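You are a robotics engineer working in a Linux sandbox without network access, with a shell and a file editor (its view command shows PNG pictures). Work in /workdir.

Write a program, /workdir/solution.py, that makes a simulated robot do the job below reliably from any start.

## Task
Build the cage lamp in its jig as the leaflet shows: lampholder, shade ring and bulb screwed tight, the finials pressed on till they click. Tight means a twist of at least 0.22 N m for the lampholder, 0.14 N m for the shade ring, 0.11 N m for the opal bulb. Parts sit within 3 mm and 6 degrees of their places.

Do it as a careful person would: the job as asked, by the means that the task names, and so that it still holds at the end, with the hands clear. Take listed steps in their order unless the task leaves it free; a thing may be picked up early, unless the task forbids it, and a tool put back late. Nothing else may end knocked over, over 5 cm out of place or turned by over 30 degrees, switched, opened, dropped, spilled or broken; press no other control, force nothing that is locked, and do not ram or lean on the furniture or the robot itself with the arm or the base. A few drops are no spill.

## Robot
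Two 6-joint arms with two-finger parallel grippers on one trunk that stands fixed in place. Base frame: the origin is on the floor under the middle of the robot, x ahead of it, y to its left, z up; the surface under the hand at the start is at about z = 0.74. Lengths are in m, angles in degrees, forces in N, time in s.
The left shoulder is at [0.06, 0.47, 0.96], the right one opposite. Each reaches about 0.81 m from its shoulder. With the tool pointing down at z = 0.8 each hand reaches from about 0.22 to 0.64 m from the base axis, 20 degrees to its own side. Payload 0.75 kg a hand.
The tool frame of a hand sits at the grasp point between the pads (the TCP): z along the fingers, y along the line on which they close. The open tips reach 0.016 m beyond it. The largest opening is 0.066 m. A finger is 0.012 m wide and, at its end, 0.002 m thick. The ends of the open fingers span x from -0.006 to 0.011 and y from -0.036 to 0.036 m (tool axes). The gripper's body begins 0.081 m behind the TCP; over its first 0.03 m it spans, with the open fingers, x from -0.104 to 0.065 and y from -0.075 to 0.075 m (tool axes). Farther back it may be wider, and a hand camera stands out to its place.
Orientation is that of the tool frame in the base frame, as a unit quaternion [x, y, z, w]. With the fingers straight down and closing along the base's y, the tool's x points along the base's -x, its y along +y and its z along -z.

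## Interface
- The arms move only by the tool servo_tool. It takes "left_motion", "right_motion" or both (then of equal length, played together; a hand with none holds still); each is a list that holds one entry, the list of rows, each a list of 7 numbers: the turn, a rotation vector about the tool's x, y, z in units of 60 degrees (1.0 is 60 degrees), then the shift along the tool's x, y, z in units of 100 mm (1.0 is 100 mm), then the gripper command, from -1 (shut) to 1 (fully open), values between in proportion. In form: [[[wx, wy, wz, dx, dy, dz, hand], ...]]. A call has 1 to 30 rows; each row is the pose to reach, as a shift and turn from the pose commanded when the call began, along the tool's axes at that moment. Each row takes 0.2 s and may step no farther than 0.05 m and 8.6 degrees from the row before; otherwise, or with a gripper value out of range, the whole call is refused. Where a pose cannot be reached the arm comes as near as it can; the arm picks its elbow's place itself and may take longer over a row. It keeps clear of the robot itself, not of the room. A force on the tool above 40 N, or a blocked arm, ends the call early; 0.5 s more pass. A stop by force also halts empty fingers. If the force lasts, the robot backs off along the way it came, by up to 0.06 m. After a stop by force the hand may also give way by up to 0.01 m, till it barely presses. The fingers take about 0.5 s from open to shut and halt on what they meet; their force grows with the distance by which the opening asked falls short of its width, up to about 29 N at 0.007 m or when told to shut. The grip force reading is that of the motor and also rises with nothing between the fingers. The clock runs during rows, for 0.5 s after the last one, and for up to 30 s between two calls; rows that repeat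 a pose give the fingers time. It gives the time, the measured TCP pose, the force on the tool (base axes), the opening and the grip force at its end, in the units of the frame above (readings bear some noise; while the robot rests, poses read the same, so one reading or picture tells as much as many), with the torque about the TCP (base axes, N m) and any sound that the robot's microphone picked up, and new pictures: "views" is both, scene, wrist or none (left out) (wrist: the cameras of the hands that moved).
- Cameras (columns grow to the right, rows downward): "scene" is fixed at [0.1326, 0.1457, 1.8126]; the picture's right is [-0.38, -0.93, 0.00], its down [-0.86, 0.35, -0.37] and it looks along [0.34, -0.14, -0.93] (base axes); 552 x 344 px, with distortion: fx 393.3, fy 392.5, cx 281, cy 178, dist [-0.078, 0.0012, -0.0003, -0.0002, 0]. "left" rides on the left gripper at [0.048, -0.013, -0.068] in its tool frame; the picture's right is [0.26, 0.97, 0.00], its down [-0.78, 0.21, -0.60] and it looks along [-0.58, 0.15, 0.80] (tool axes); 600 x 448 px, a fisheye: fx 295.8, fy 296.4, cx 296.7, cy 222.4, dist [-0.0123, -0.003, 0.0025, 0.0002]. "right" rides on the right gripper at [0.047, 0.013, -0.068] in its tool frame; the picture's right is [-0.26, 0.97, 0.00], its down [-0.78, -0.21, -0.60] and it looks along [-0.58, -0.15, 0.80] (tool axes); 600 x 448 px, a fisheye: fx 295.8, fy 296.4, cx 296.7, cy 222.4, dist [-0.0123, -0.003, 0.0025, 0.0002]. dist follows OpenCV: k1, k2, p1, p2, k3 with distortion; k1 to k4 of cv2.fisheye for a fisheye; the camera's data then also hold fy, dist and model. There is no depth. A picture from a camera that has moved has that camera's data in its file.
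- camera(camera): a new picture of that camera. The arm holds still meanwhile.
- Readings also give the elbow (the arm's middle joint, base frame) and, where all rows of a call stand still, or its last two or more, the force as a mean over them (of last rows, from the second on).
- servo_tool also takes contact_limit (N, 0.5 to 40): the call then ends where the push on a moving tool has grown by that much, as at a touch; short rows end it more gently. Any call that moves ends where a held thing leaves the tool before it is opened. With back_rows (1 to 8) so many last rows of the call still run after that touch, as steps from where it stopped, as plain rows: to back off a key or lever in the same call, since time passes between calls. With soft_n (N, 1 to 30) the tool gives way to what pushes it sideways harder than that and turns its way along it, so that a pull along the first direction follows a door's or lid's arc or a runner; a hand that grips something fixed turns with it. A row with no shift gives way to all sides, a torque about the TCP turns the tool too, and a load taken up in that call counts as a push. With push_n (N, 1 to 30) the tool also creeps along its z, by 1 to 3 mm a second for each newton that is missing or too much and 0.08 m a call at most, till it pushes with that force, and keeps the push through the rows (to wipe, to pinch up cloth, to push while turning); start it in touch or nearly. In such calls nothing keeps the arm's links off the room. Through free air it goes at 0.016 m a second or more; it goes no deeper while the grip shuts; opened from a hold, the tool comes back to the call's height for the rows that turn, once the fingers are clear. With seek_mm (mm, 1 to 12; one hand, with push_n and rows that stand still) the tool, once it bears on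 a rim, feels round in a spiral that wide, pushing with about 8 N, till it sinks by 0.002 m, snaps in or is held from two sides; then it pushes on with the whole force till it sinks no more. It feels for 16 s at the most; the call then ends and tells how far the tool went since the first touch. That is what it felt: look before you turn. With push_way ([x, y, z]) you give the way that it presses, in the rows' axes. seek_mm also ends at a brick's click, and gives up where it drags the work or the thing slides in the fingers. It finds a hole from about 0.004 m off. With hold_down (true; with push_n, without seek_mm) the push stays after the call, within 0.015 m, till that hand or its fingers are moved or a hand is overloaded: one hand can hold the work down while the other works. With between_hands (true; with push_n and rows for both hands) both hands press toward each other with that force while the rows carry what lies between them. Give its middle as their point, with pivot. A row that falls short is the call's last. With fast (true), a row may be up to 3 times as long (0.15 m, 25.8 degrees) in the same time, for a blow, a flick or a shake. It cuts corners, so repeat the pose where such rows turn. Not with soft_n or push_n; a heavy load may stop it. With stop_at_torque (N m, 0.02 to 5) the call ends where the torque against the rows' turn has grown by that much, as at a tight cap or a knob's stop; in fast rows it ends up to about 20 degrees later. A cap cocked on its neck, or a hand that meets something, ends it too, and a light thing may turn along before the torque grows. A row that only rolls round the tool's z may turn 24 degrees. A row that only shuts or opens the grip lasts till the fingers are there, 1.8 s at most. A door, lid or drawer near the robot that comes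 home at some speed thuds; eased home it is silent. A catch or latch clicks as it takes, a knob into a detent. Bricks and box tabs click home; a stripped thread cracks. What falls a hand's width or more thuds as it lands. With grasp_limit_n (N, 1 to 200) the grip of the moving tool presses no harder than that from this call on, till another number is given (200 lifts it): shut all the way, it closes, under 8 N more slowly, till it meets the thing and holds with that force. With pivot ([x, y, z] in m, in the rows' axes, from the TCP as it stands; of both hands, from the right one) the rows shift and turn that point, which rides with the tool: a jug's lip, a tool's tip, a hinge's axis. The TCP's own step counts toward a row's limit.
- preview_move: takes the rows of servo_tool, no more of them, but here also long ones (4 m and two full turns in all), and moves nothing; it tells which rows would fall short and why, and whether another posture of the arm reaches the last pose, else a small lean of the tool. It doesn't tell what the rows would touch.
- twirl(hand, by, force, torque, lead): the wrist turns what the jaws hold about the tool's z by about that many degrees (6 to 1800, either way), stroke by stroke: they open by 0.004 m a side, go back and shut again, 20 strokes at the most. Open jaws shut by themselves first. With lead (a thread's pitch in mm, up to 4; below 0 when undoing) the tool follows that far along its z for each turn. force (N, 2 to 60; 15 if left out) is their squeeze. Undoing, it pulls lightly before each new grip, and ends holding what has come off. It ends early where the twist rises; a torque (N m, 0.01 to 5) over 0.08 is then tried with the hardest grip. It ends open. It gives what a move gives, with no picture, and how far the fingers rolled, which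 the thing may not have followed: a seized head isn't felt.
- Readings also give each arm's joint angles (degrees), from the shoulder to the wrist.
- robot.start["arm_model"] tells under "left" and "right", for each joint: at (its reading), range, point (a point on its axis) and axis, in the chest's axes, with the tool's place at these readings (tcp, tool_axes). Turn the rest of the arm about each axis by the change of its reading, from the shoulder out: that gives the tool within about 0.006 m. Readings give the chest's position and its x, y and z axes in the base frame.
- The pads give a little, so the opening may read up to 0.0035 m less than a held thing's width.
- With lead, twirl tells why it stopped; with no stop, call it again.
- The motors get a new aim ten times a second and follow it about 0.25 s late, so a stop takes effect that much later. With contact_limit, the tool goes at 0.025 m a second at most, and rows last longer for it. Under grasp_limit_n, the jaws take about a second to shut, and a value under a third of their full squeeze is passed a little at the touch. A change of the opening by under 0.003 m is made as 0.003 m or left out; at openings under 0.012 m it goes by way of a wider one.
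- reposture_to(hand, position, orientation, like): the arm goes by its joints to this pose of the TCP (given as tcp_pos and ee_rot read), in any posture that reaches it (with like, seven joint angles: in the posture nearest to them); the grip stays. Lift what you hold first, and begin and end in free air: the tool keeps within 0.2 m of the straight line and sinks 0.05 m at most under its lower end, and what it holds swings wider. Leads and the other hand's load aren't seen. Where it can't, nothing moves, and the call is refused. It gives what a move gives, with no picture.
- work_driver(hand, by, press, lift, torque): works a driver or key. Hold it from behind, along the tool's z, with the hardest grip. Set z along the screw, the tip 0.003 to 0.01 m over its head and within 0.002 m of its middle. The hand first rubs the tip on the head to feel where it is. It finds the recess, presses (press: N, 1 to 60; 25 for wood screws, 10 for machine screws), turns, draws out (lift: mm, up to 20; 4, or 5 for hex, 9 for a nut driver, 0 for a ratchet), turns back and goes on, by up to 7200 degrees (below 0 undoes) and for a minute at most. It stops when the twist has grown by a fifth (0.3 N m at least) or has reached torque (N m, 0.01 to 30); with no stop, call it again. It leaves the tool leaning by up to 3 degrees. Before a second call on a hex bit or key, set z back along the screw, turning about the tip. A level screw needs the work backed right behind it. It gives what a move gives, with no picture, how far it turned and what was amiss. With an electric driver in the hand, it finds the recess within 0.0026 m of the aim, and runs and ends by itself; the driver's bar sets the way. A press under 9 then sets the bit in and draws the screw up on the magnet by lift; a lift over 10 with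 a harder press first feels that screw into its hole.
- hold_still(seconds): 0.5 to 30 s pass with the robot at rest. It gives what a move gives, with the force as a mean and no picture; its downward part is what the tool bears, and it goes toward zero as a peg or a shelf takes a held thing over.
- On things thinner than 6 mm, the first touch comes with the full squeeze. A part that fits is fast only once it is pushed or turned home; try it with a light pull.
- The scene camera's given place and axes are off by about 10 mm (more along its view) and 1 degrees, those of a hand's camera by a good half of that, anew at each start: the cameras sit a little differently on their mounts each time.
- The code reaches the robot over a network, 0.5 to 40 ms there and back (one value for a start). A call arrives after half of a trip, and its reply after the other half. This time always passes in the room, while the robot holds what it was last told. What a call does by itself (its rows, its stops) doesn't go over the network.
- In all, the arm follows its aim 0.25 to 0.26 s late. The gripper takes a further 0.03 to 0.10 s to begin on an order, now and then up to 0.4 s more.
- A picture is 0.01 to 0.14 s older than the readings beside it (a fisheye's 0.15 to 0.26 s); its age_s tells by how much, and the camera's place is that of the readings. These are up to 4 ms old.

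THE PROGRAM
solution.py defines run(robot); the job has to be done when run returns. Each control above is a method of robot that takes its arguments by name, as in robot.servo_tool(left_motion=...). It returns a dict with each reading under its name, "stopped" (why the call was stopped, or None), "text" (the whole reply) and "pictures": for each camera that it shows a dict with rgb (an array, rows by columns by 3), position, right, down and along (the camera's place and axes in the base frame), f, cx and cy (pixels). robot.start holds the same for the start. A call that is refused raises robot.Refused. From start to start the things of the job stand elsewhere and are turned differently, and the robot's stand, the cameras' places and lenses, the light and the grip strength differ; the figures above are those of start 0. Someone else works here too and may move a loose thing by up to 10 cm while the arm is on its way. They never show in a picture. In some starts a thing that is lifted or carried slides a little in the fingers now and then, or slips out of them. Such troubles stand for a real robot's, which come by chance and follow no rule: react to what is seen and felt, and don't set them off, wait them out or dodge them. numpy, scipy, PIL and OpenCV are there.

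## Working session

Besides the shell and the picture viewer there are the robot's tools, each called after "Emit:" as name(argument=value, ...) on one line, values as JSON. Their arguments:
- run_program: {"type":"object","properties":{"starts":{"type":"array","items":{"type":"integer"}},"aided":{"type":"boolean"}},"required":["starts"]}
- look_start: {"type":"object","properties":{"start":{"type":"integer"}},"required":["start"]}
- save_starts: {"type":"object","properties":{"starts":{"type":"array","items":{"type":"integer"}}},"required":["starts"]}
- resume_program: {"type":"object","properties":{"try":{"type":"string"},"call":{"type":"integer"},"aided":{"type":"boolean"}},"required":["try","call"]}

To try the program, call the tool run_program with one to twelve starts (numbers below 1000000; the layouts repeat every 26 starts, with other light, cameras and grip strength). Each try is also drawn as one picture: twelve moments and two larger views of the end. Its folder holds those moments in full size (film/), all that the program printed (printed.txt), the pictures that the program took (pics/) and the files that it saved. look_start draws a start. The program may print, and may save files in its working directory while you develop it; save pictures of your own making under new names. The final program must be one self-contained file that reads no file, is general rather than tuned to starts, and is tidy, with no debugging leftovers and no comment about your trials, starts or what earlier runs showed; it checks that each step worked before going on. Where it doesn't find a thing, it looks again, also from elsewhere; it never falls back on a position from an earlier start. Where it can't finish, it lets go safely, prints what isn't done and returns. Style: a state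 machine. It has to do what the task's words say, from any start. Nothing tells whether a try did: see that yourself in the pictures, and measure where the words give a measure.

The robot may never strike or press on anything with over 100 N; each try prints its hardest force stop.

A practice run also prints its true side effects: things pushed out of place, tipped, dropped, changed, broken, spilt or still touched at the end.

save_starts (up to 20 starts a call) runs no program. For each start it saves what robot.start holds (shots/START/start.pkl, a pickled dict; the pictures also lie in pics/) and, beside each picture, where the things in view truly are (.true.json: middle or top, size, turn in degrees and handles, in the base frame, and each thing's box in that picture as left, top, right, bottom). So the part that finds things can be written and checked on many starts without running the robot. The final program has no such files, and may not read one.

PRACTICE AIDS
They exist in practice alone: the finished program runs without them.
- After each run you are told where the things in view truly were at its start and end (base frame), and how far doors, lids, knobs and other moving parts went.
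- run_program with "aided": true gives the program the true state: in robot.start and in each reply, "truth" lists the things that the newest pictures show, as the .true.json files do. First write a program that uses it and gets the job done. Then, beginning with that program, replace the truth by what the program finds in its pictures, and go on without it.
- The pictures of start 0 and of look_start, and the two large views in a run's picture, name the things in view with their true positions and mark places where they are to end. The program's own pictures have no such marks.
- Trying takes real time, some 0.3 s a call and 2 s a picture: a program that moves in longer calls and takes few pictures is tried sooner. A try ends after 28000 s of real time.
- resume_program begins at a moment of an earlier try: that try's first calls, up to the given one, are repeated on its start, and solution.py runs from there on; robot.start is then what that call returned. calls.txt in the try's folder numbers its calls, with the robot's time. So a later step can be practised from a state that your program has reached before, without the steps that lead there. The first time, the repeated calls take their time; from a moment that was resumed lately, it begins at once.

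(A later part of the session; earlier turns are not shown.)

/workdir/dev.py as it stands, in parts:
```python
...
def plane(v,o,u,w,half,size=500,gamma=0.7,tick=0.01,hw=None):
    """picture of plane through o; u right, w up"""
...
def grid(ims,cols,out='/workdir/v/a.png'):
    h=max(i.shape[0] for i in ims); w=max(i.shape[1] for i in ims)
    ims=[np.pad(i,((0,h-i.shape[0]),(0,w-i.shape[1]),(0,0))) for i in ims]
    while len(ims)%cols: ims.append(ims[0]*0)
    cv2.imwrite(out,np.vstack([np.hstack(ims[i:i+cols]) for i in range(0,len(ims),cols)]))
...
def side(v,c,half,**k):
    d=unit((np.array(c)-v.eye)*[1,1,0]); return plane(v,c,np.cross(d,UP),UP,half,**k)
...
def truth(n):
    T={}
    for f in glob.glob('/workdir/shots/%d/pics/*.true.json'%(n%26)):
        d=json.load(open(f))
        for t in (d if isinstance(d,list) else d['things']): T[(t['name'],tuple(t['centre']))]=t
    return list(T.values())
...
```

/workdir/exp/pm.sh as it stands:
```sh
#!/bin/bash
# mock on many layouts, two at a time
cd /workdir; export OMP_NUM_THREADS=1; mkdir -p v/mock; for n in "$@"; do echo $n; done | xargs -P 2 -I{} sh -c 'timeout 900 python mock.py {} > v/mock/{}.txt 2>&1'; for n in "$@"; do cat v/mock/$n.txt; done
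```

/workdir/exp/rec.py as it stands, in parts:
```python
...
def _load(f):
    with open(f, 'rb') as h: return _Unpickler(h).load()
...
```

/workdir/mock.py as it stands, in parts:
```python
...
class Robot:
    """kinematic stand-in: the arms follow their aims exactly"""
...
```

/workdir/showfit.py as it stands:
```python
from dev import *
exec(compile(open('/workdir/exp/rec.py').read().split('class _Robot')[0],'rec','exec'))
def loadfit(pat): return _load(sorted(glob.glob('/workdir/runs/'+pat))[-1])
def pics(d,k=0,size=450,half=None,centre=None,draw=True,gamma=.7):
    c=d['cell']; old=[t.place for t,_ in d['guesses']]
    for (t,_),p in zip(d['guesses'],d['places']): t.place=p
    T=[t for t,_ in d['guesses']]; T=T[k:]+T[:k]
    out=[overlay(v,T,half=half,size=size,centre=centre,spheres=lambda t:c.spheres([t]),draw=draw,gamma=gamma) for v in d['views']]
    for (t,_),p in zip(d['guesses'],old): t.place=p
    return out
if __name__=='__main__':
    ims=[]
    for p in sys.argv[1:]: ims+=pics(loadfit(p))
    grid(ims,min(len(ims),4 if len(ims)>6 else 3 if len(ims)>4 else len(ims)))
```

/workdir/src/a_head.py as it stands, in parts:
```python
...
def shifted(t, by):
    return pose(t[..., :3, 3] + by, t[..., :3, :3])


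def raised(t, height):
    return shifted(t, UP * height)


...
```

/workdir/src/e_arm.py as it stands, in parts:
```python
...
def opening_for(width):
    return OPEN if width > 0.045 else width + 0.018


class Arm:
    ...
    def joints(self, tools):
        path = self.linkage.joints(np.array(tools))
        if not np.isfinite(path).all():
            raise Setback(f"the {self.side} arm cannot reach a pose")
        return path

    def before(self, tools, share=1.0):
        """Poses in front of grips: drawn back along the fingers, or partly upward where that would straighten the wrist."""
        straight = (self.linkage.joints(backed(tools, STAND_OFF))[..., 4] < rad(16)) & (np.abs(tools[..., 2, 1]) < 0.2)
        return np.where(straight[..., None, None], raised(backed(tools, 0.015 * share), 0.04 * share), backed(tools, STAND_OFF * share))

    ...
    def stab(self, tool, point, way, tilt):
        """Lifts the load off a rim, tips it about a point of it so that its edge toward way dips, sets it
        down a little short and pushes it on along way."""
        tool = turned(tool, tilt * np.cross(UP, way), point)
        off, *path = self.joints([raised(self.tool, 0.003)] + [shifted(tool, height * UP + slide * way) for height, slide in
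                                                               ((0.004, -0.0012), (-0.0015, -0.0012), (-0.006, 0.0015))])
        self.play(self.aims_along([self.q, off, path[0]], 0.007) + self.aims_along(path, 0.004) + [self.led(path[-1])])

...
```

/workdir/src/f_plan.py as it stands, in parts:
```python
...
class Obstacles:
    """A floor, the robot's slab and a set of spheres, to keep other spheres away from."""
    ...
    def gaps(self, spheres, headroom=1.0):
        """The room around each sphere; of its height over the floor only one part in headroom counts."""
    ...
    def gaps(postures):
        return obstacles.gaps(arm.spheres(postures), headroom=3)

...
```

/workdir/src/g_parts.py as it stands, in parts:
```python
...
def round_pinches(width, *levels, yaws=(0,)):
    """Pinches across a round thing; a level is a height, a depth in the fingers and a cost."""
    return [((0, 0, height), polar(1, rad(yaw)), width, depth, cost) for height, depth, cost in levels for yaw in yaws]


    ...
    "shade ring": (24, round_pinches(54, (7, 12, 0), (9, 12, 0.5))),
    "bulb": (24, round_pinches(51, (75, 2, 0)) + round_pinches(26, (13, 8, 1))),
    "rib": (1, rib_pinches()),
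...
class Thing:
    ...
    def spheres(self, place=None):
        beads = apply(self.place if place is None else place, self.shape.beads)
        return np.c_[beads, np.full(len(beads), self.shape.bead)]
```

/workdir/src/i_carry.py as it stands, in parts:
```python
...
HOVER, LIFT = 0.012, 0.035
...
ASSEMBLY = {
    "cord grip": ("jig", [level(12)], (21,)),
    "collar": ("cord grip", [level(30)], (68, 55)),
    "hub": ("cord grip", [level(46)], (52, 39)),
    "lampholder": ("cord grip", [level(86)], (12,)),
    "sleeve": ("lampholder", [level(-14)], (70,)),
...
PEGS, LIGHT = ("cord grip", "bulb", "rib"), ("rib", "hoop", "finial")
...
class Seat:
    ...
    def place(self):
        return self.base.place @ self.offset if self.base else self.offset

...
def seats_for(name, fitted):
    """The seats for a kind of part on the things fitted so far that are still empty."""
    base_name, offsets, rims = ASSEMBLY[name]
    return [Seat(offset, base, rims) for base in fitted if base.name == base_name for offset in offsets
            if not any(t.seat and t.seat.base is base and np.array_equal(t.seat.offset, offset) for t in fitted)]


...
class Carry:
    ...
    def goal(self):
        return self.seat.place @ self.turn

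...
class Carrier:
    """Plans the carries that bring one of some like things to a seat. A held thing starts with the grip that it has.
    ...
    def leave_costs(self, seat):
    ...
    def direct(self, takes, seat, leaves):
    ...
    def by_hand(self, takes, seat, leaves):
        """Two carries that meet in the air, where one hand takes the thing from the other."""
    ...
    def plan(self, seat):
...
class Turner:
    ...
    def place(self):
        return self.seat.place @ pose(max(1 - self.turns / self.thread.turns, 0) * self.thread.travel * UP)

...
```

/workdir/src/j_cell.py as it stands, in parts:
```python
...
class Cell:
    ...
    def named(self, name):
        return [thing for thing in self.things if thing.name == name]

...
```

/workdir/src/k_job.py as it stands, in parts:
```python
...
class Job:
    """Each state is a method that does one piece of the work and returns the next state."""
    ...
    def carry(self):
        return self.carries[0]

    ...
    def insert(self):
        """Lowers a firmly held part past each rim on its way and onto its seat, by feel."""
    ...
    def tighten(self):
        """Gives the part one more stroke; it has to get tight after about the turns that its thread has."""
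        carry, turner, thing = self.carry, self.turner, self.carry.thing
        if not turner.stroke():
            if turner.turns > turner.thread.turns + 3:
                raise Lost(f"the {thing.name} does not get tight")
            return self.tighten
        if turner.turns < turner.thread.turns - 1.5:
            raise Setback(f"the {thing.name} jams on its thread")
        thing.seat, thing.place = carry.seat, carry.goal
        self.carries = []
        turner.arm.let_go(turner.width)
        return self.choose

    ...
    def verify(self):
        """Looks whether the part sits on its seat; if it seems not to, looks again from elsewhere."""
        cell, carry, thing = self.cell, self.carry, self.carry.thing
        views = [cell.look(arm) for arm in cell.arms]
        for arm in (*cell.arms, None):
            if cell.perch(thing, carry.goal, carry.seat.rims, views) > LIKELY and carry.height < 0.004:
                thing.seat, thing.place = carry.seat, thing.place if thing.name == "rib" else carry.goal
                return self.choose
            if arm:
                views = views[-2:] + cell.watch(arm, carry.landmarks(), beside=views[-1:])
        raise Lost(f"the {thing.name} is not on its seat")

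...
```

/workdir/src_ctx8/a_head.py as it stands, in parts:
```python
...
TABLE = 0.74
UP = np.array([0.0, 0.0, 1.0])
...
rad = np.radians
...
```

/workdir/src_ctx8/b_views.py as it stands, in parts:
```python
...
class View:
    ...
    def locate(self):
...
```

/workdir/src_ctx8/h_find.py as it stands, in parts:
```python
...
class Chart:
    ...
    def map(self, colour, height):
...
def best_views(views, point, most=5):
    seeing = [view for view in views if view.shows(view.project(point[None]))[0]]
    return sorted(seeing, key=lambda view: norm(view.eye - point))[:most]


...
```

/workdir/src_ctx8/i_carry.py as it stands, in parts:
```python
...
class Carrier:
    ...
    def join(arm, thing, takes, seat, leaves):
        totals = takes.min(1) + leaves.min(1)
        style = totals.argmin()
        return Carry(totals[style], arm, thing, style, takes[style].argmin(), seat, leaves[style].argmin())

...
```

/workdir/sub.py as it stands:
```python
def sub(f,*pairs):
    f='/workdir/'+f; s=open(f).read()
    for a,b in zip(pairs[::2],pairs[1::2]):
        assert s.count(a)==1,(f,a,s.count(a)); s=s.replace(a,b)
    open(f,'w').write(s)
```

```bash
cd /workdir; python - <<'EOF'
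from sub import sub
sub('src/e_arm.py','''        off, *path = self.joints([raised(self.tool, 0.003)] + [shifted(tool, height * UP + slide * way) for height, slide in
                                                               ((0.004, -0.0012), (-0.0015, -0.0012), (-0.006, 0.0015))])
''','''        off = self.joints(raised(self.tool, 0.003 + max((tool - self.tool)[2, 3], 0)))
        path = self.joints([shifted(tool, height * UP + slide * way)
                            for height, slide in ((0.004, -0.0012), (-0.0015, -0.0012), (-0.006, 0.0015))])
''')
EOF
time exp/pm.sh 6 9 15 21 17 18 8 14 2>&1 | cut -c1-1000
```

```text
6 SETBACK in choose no way was found to carry the hub
6 [ 0.48 -0.14] cpu 14 sim 114 calls 48 pics 12  fini:r1.3(24>24)* fini:r0.6(12>12)* cord:r0.4(23>24) coll:r0.4(24>24)
   routes 11, 2s, slow: 
The lamp is built.
9 [ 0.52 -0.15] cpu 62 sim 881 calls 345 pics 133  coll:r3.1(40>40)* cord:r0.5(12>12) coll:r0.3(12>12) hub:r0.0(12>12) lamp:r1.4(33>60) slee:r0.8(12>12) shad:r0.5(12>12) bulb:r4.8(22>95) rib:l3.2(62>42)+r0.0(37>40) rib:l2.8(57>33)+r0.0(42>41) rib:l2.2(62>62) rib:l2.5(45>36)+r0.0(26>24) rib:l2.6(45>39)+r0.0(26>24) rib:l2.4(41>32)+r0.0(26>24) hoop:r0.1(12>12) fini:r0.9(30>30) fini:r0.7(30>30) fini:r1.5(40>40) fini:r1.5(40>40) fini:l3.1(12>12)* fini:r1.0(30>30) fini:l3.4(0>0)* fini:r1.4(40>40)
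   routes 87, 19s, slow: 2s/0.022/3/1.3 2s/0.022/3/1.7 2s/0.022/2/1.4 2s/0.022/3/1.6
The lamp is built.
15 [ 0.52 -0.15] cpu 66 sim 897 calls 345 pics 133  cord:r0.5(29>30) coll:r0.3(12>12) hub:r0.0(12>12) lamp:r0.0(12>12) slee:r1.0(36>36) shad:r0.6(12>12) bulb:r1.1(9>72) rib:l3.4(73>39)+r0.0(37>40) rib:l2.9(57>44)+r0.0(42>41) rib:l2.5(62>62) rib:l2.5(45>49)+r0.0(14>12) rib:l2.6(45>31)+r0.0(26>24) rib:l2.4(41>47)+r0.0(26>24) hoop:r0.2(12>12) fini:r0.8(30>30) fini:r0.6(24>24) fini:r0.7(30>30) [fetch 4s] fini:l2.6(0>0)* fini:r0.5(12>12) fini:l7.3(44>44)* fini:r1.0(30>30) fini:l9.0(48>48)* fini:r1.4(36>36)
   routes 95, 24s, slow: 3s/0.022/3/1.4 2s/0.022/3/1.4 3s/0.022/3/2.0 2s/0.022/-1/0.0 2s/0.022/-1/0.0 4s/0.022/-1/0.0
21 SETBACK in choose no way was found to carry the bulb
21 [0.53 0.  ] cpu 23 sim 232 calls 96 pics 26  cord:r2.3(35>36) coll:r0.7(30>30) hub:r2.8(52>52) lamp:r1.3(36>36) slee:l0.9(40>40) shad:r2.2(36>36)
   routes 26, 2s, slow: 
17 SETBACK in bring no path was found for the left arm
17 [0.47 0.05] cpu 55 sim 419 calls 152 pics 44  cord:r1.9(29>30) coll:l0.4(12>12) hub:r1.0(36>36) lamp:r1.4(44>44) slee:l0.7(30>30) shad:r1.9(36>36) bulb:r1.5(22>56) rib:l1.8(55>54) rib:l4.4(53>56) rib:l0.9(52>51)
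   routes 44, 30s, slow: 4s/0.022/3/1.3 5s/0.022/-1/0.0 5s/0.022/-1/0.0 6s/0.008/-1/0.0 6s/0.002/-1/0.0
The lamp is built.
18 [0.41 0.05] cpu 82 sim 869 calls 311 pics 123  fini:r2.1(36>36)* [tidy 5s] cord:r1.4(23>24) coll:l0.5(24>24) hub:l0.7(24>24) lamp:r0.9(30>30) [choose 4s] slee:l0.6(12>12) shad:r1.4(30>30) bulb:r1.6(16>72) rib:l1.5(26>24) rib:l2.6(37>40) rib:l0.9(45>44) [bring 13s] rib:l1.8(33>36) rib:l2.0(2>0) rib:l3.2(57>77)+r0.0(32>30) [bring 5s] hoop:r2.1(30>30) fini:r0.9(24>24) fini:l0.7(24>24) fini:l1.5(40>40) fini:l1.0(30>30) fini:l0.5(0>0) fini:l1.2(24>24)
   routes 88, 31s, slow: 4s/0.022/-1/0.0 5s/0.022/-1/0.0 5s/0.008/3/1.2 3s/0.022/-1/0.0 3s/0.022/3/1.6
8 SETBACK in fetch no path was found for the left arm
8 [0.42 0.04] cpu 85 sim 546 calls 200 pics 65  fini:r0.4(0>0)* [tidy 6s] cord:r1.2(24>24) coll:l1.4(12>12) hub:l0.7(30>30) lamp:r0.9(30>30) slee:r0.7(30>30) shad:r1.3(30>30) bulb:r1.5(34>48) rib:l3.0(49>52) rib:l1.8(37>40) rib:l1.4(45>44) rib:l2.0(37>40) rib:l0.9(45>44) [bring 20s] rib:l3.2(62>47)+r0.0(32>30)
   routes 60, 51s, slow: 2s/0.022/3/1.2 3s/0.022/3/1.3 5s/0.022/-1/0.0 5s/0.022/-1/0.0 5s/0.008/-1/0.0 5s/0.002/3/1.3 5s/0.022/-1/0.0 4s/0.022/-1/0.0 5s/0.008/-1/0.0 6s/0.002/-1/0.0
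The lamp is built.
14 [0.46 0.  ] cpu 77 sim 847 calls 320 pics 128  cord:r1.0(24>24) coll:l0.4(24>24) hub:r0.8(24>24) lamp:r0.6(30>30) slee:l0.9(36>36) shad:r1.3(30>30) bulb:r1.1(15>72) rib:l1.5(45>44) rib:l3.3(14>12) rib:l2.8(41>23)+r0.0(32>30) rib:l5.1(56>33)+r0.0(45>48) rib:l3.0(33>47)+r0.0(50>48) rib:l6.3(9>20)+r0.0(67>65) hoop:r1.2(23>24) fini:l2.9(44>44) [choose 5s] fini:l1.4(30>30) fini:l3.0(44>44) fini:l1.9(40>40) fini:l1.1(30>30) fini:l1.7(30>30)
   routes 85, 25s, slow: 3s/0.022/3/1.5 2s/0.022/3/1.8 3s/0.022/2/1.6 3s/0.022/3/1.6 2s/0.022/3/1.7
real	4m5.888s
user	7m38.072s
sys	0m1.715s
```

```bash
cd /workdir; cat > exp/t_dbg.py <<'EOF'
import sys; sys.path.insert(0,'/workdir')
from mock import *
def cellof(n,upto=7,ribs=0):
    r=Robot(); job=Job(r); r.job=job; c=job.cell
    c.things=[Thing(a,b) for a,b in pickle.load(open('/workdir/shots/%d/found.pkl'%n,'rb'))]; c.floor=TABLE
    for a,e in zip(c.arms,pickle.load(open('/workdir/shots/%d/errors.pkl'%n,'rb'))): a.linkage.errors=e
    for name in list(ASSEMBLY)[:upto]+['rib']*ribs:
        t=[t for t in c.named(name) if not t.seat][0]; s=seats_for(name,c.fitted)[0]; t.seat=s; t.place=s.place
    return c
def say(p): return '+'.join('%s%.1f(%d>%d)'%(k.arm.side[0],k.cost,np.degrees(np.arccos(-.99999*(k.thing.place@k.hold)[2,2])),np.degrees(np.arccos(-.99999*(k.goal@k.hold)[2,2]))) for k in p)
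if __name__=='__main__':
    for n in (14,17):
      for k in range(6):
        c=cellof(n,7,k); C=Carrier(c,[t for t in c.named('rib') if not t.seat]); seat=seats_for('rib',c.fitted)[0]; L=C.leave_costs(seat); t0=time.time()
        print(n,k,'leave',{a.side:(round(v.min(),1),int((v<3).sum())) for a,v in L.items()},'take',[round(v.min(),1) for v in C.takes.values() if np.isfinite(v.min())],say(C.direct(C.takes,seat,L)),'|',say(C.by_hand(C.takes,seat,L)),'%.1fs'%(time.time()-t0))
    for n,name,upto in ((6,'hub',2),(21,'bulb',6)):
        c=cellof(n,upto); C=Carrier(c,c.named(name)); seat=seats_for(name,c.fitted)[0]; L=C.leave_costs(seat)
        print(n,name,c.named(name)[0].place,'leave',{a.side:round(v.min(),1) for a,v in L.items()},'take',[round(v.min(),1) for v in C.takes.values()],[np.degrees(a.linkage.errors[:6]) for a in c.arms])
EOF
export OMP_NUM_THREADS=1; python exp/t_dbg.py
```

```text
14 0 leave {'left': (np.float64(1.5), 2), 'right': (np.float64(1.9), 7)} take [np.float64(0.5), np.float64(0.8), np.float64(0.8), np.float64(0.8), np.float64(0.8), np.float64(0.4)] l3.5(52>53) | l4.3(55>33)+r0.0(53>56) 0.3s
14 1 leave {'left': (np.float64(1.9), 8), 'right': (np.float64(0.5), 82)} take [np.float64(0.8), np.float64(0.8), np.float64(0.8), np.float64(0.8), np.float64(0.4)] l3.2(53>56) | l3.2(45>45)+r0.0(48>47) 1.2s
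14 2 leave {'left': (np.float64(0.4), 184), 'right': (np.float64(1.1), 21)} take [np.float64(0.8), np.float64(0.8), np.float64(0.8), np.float64(0.4)] l1.3(42>41) | l4.4(53>32)+r0.0(61>62) 2.3s
14 3 leave {'left': (np.float64(1.0), 22), 'right': (np.float64(0.4), 204)} take [np.float64(0.8), np.float64(0.8), np.float64(0.4)] l2.8(51>53) | l2.9(73>38)+r0.0(26>24) 1.4s
14 4 leave {'left': (np.float64(0.3), 124), 'right': (np.float64(0.5), 47)} take [np.float64(0.5), np.float64(0.4)] l1.5(45>44) | l4.2(27>58)+r0.0(67>65) 1.6s
14 5 leave {'left': (np.float64(4.0), 0), 'right': (np.float64(0.3), 102)} take [np.float64(0.4)]  | l2.8(73>46)+r0.0(14>12) 2.1s
17 0 leave {'left': (np.float64(2.1), 2), 'right': (np.float64(4.6), 0)} take [np.float64(0.8), np.float64(0.8), np.float64(0.8), np.float64(0.8), np.float64(0.8), np.float64(0.4)] l3.9(52>53) | l6.9(59>37)+r0.0(57>60) 0.2s
17 1 leave {'left': (np.float64(1.2), 18), 'right': (np.float64(0.7), 72)} take [np.float64(0.8), np.float64(0.8), np.float64(0.8), np.float64(0.8), np.float64(0.4)] l2.1(37>40) | l3.1(59>61)+r0.0(55>54) 0.8s
17 2 leave {'left': (np.float64(0.4), 180), 'right': (np.float64(inf), 0)} take [np.float64(0.8), np.float64(0.8), np.float64(0.8), np.float64(0.4)] l1.8(55>54) |  0.0s
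17 3 leave {'left': (np.float64(1.0), 56), 'right': (np.float64(0.4), 204)} take [np.float64(0.8), np.float64(0.8), np.float64(0.4)] l2.8(46>47) | l3.0(73>37)+r0.0(32>30) 1.3s
17 4 leave {'left': (np.float64(0.3), 157), 'right': (np.float64(0.4), 61)} take [np.float64(0.6), np.float64(0.4)] l1.0(52>51) | l4.0(2>35)+r0.0(71>69) 2.1s
17 5 leave {'left': (np.float64(1.6), 19), 'right': (np.float64(0.3), 103)} take [np.float64(0.4)]  | l2.9(73>28)+r0.0(26>24) 2.4s
6 hub [[ 0.98 -0.18  0.    0.67]
 [ 0.18  0.98  0.   -0.04]
 [ 0.    0.    1.    0.74]
 [ 0.    0.    0.    1.  ]] leave {'left': np.float64(1.5), 'right': np.float64(0.0)} take [np.float64(inf), np.float64(inf)] [array([-0.34, -0.11, -0.03, -0.81,  0.22,  0.47]), array([-0.33, -0.5 , -0.14,  3.42, -2.61, -1.72])]
21 bulb [[ 0.14 -0.2   0.97  0.58]
 [ 0.99  0.05 -0.13 -0.43]
 [-0.02  0.98  0.2   0.75]
 [ 0.    0.    0.    1.  ]] leave {'left': np.float64(1.2), 'right': np.float64(1.2)} take [np.float64(inf), np.float64(inf)] [array([ 0.25,  0.17,  0.23, -1.01, -1.9 ,  0.87]), array([ 0.4 , -0.01,  0.23, -1.07, -2.37,  0.51])]
```

```bash
cd /workdir; python - <<'EOF'
from sub import sub
sub('src/k_job.py',"thing.seat, thing.place = carry.seat, thing.place if thing.name == \"rib\" else carry.goal","thing.seat, thing.place = carry.seat, thing.place if thing.name in LIGHT else carry.seat.place",
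"thing.seat, thing.place = carry.seat, carry.goal","thing.seat, thing.place = carry.seat, carry.seat.place")
EOF
grep -n "^def " dev.py showfit.py; cat > /tmp/a.py <<'EOF'
import sys; sys.path.insert(0,'/workdir')
from showfit import *
from showfit import _load
d=_load(sorted(glob.glob('/workdir/runs/016_start21/survey*.pkl'))[0]); V=d['views']
for a,e in zip(d['cell'].arms,pickle.load(open('/workdir/shots/21/errors.pkl','rb'))): a.linkage.errors=e
for v in V: v.locate()
p=np.array([.63,-.43,.76])
grid([plane(v,p,(0,-1,0),(1,0,0),.09,400,tick=.03) for v in best_views(V,p,3)],3)
print([t for t in truth(21) if 'bulb' in t['name']])
EOF
python /tmp/a.py
```

```text
dev.py:4:def old_views(run,links,tags=None):
dev.py:14:def show_err(l):
dev.py:16:def plane(v,o,u,w,half,size=500,gamma=0.7,tick=0.01,hw=None):
dev.py:29:def grid(ims,cols,out='/workdir/v/a.png'):
dev.py:34:def boxc(lo,hi): return np.array([[x,y,z] for x in (lo[0],hi[0]) for y in (lo[1],hi[1]) for z in (lo[2],hi[2])])
dev.py:35:def cal0():
dev.py:39:def top(v,c,half,**k): return plane(v,c,[0,-1,0],[1,0,0],half,**k)
dev.py:40:def side(v,c,half,**k):
dev.py:45:def overlay(v,things,half=None,size=600,centre=None,gamma=0.7,spheres=NONE,draw=True,robot=False):
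dev.py:65:def survey(run,cal=True):
dev.py:85:def truth(n):
dev.py:91:def bgr(v,gamma=0.8): return np.ascontiguousarray((255*(np.clip(v.rgb,0,255)/255)**gamma).astype(np.uint8)[::-1,::-1,::-1])
showfit.py:3:def loadfit(pat): return _load(sorted(glob.glob('/workdir/runs/'+pat))[-1])
showfit.py:4:def pics(d,k=0,size=450,half=None,centre=None,draw=True,gamma=.7):
[{'name': 'opal bulb', 'centre': [0.627, -0.437, 0.762], 'size': [0.053, 0.054, 0.104], 'yaw': 172.0, 'tilt': 80, 'foot_top_z': [0.727, 0.797], 'box': [-34, 156, -16, 208]}]
```

View /workdir/v/a.png

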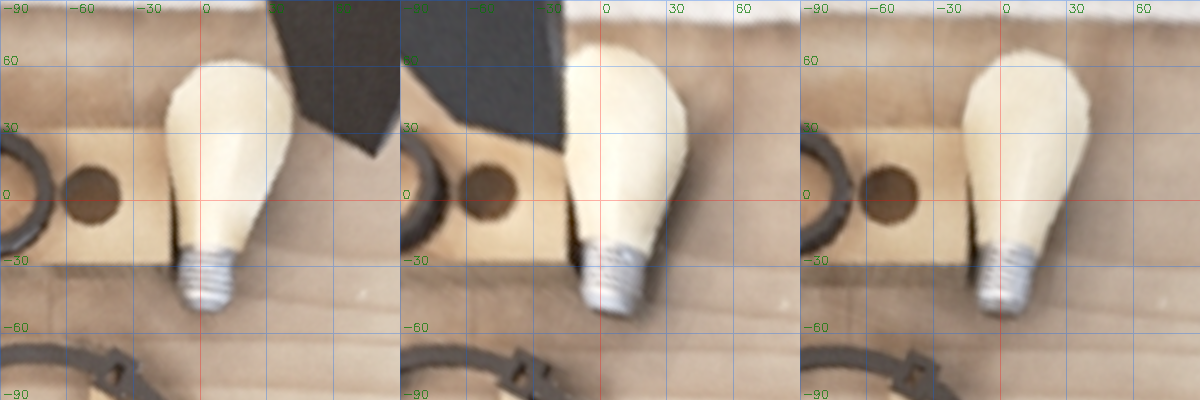

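```bash
cd /workdir; python - <<'EOF'
from sub import sub
sub('src/g_parts.py',"round_pinches(26, (13, 8, 1))","round_pinches(26, (13, 8, 1), (7, 10, 1.5))")
EOF
cat > /tmp/a.py <<'EOF'
import sys; sys.path.insert(0,'/workdir/exp')
from t_dbg import *
c=cellof(21,6); t=c.named('bulb')[0]; C=Carrier(c,[t]); seat=seats_for('bulb',c.fitted)[0]
print([round(v.min(),1) for v in C.takes.values()], say(C.plan(seat)))
c=cellof(6,2); t=c.named('hub')[0]; arm=c.arms[1]; g=t.grips; tools=t.place@g.poses
lean=np.round(np.degrees(np.arccos(-.99999*tools[...,2,2])))
st=[tools,arm.before(tools),raised(tools,LIFT)]; q=arm.linkage.joints(np.array(st)); ob=Obstacles(c.spheres([t]))
ok=np.argwhere(np.isfinite(q).all((0,3))&(q[0,...,1]<rad(70.5))&(lean<61))
for k in sorted(map(tuple,ok),key=lambda k:q[0][k][1])[:25]:
    sp=arm.spheres(q[0][k],opening_for(g.widths[k[0]])); print(lean[k],np.degrees(q[0][k]).round(1),np.degrees(q[1:,k[0],k[1],4]).round(),'room %.1f'%(ob.gaps(sp).min()*1e3))
EOF
python /tmp/a.py
```

```text
[np.float64(inf), np.float64(inf)] 
60.0 [ 33.5  68.6  49.2  60.9   9.5 113.4] [10. 11.] room -8.8
60.0 [ 33.5  68.7  47.8  52.4  10.1 -58. ] [10. 12.] room 13.7
56.0 [ 33.6  69.   45.6  26.7  14.3 147.6] [14. 17.] room -1.1
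60.0 [  38.3   69.2   47.9  -73.9   14.2 -102.3] [14. 15.] room -16.0
60.0 [ 38.3  69.3  46.6 -68.4  14.6  72. ] [15. 16.] room 6.0
56.0 [ 33.7  69.4  43.8  23.4  15.6 -29. ] [16. 18.] room 20.8
56.0 [  38.2   69.6   44.3  -46.9   17.8 -129.3] [18. 20.] room -5.3
56.0 [ 38.1  70.   42.4 -43.3  18.8  46.9] [19. 21.] room 17.3
52.0 [ 33.7  70.1  40.7  13.8  21.3 160.6] [21. 24.] room 3.9
```

```bash
cd /workdir; ls; wc -l src/*
```

```text
__pycache__
ba.py
ba2.py
cal0.pkl
cfg.json
crop.py
dev.py
exp
free.pkl
geo.py
ins.py
kfit.py
m.pkl
mk.sh
mkdev.sh
mock.py
mont.py
pics
probe.pkl
rep.py
runs
shapes_try.py
shots
showfit.py
solution.py
src
src_ctx6
src_ctx8
start0
sub.py
t.py
tab.py
tt.py
tune.py
v
x.pkl
x0.pkl
   163 src/a_head.py
   227 src/b_views.py
   167 src/c_shapes.py
   182 src/d_vision.py
   213 src/e_arm.py
   173 src/f_plan.py
    91 src/g_parts.py
   107 src/h_find.py
   324 src/i_carry.py
   248 src/j_cell.py
   286 src/k_job.py
  2181 total
```

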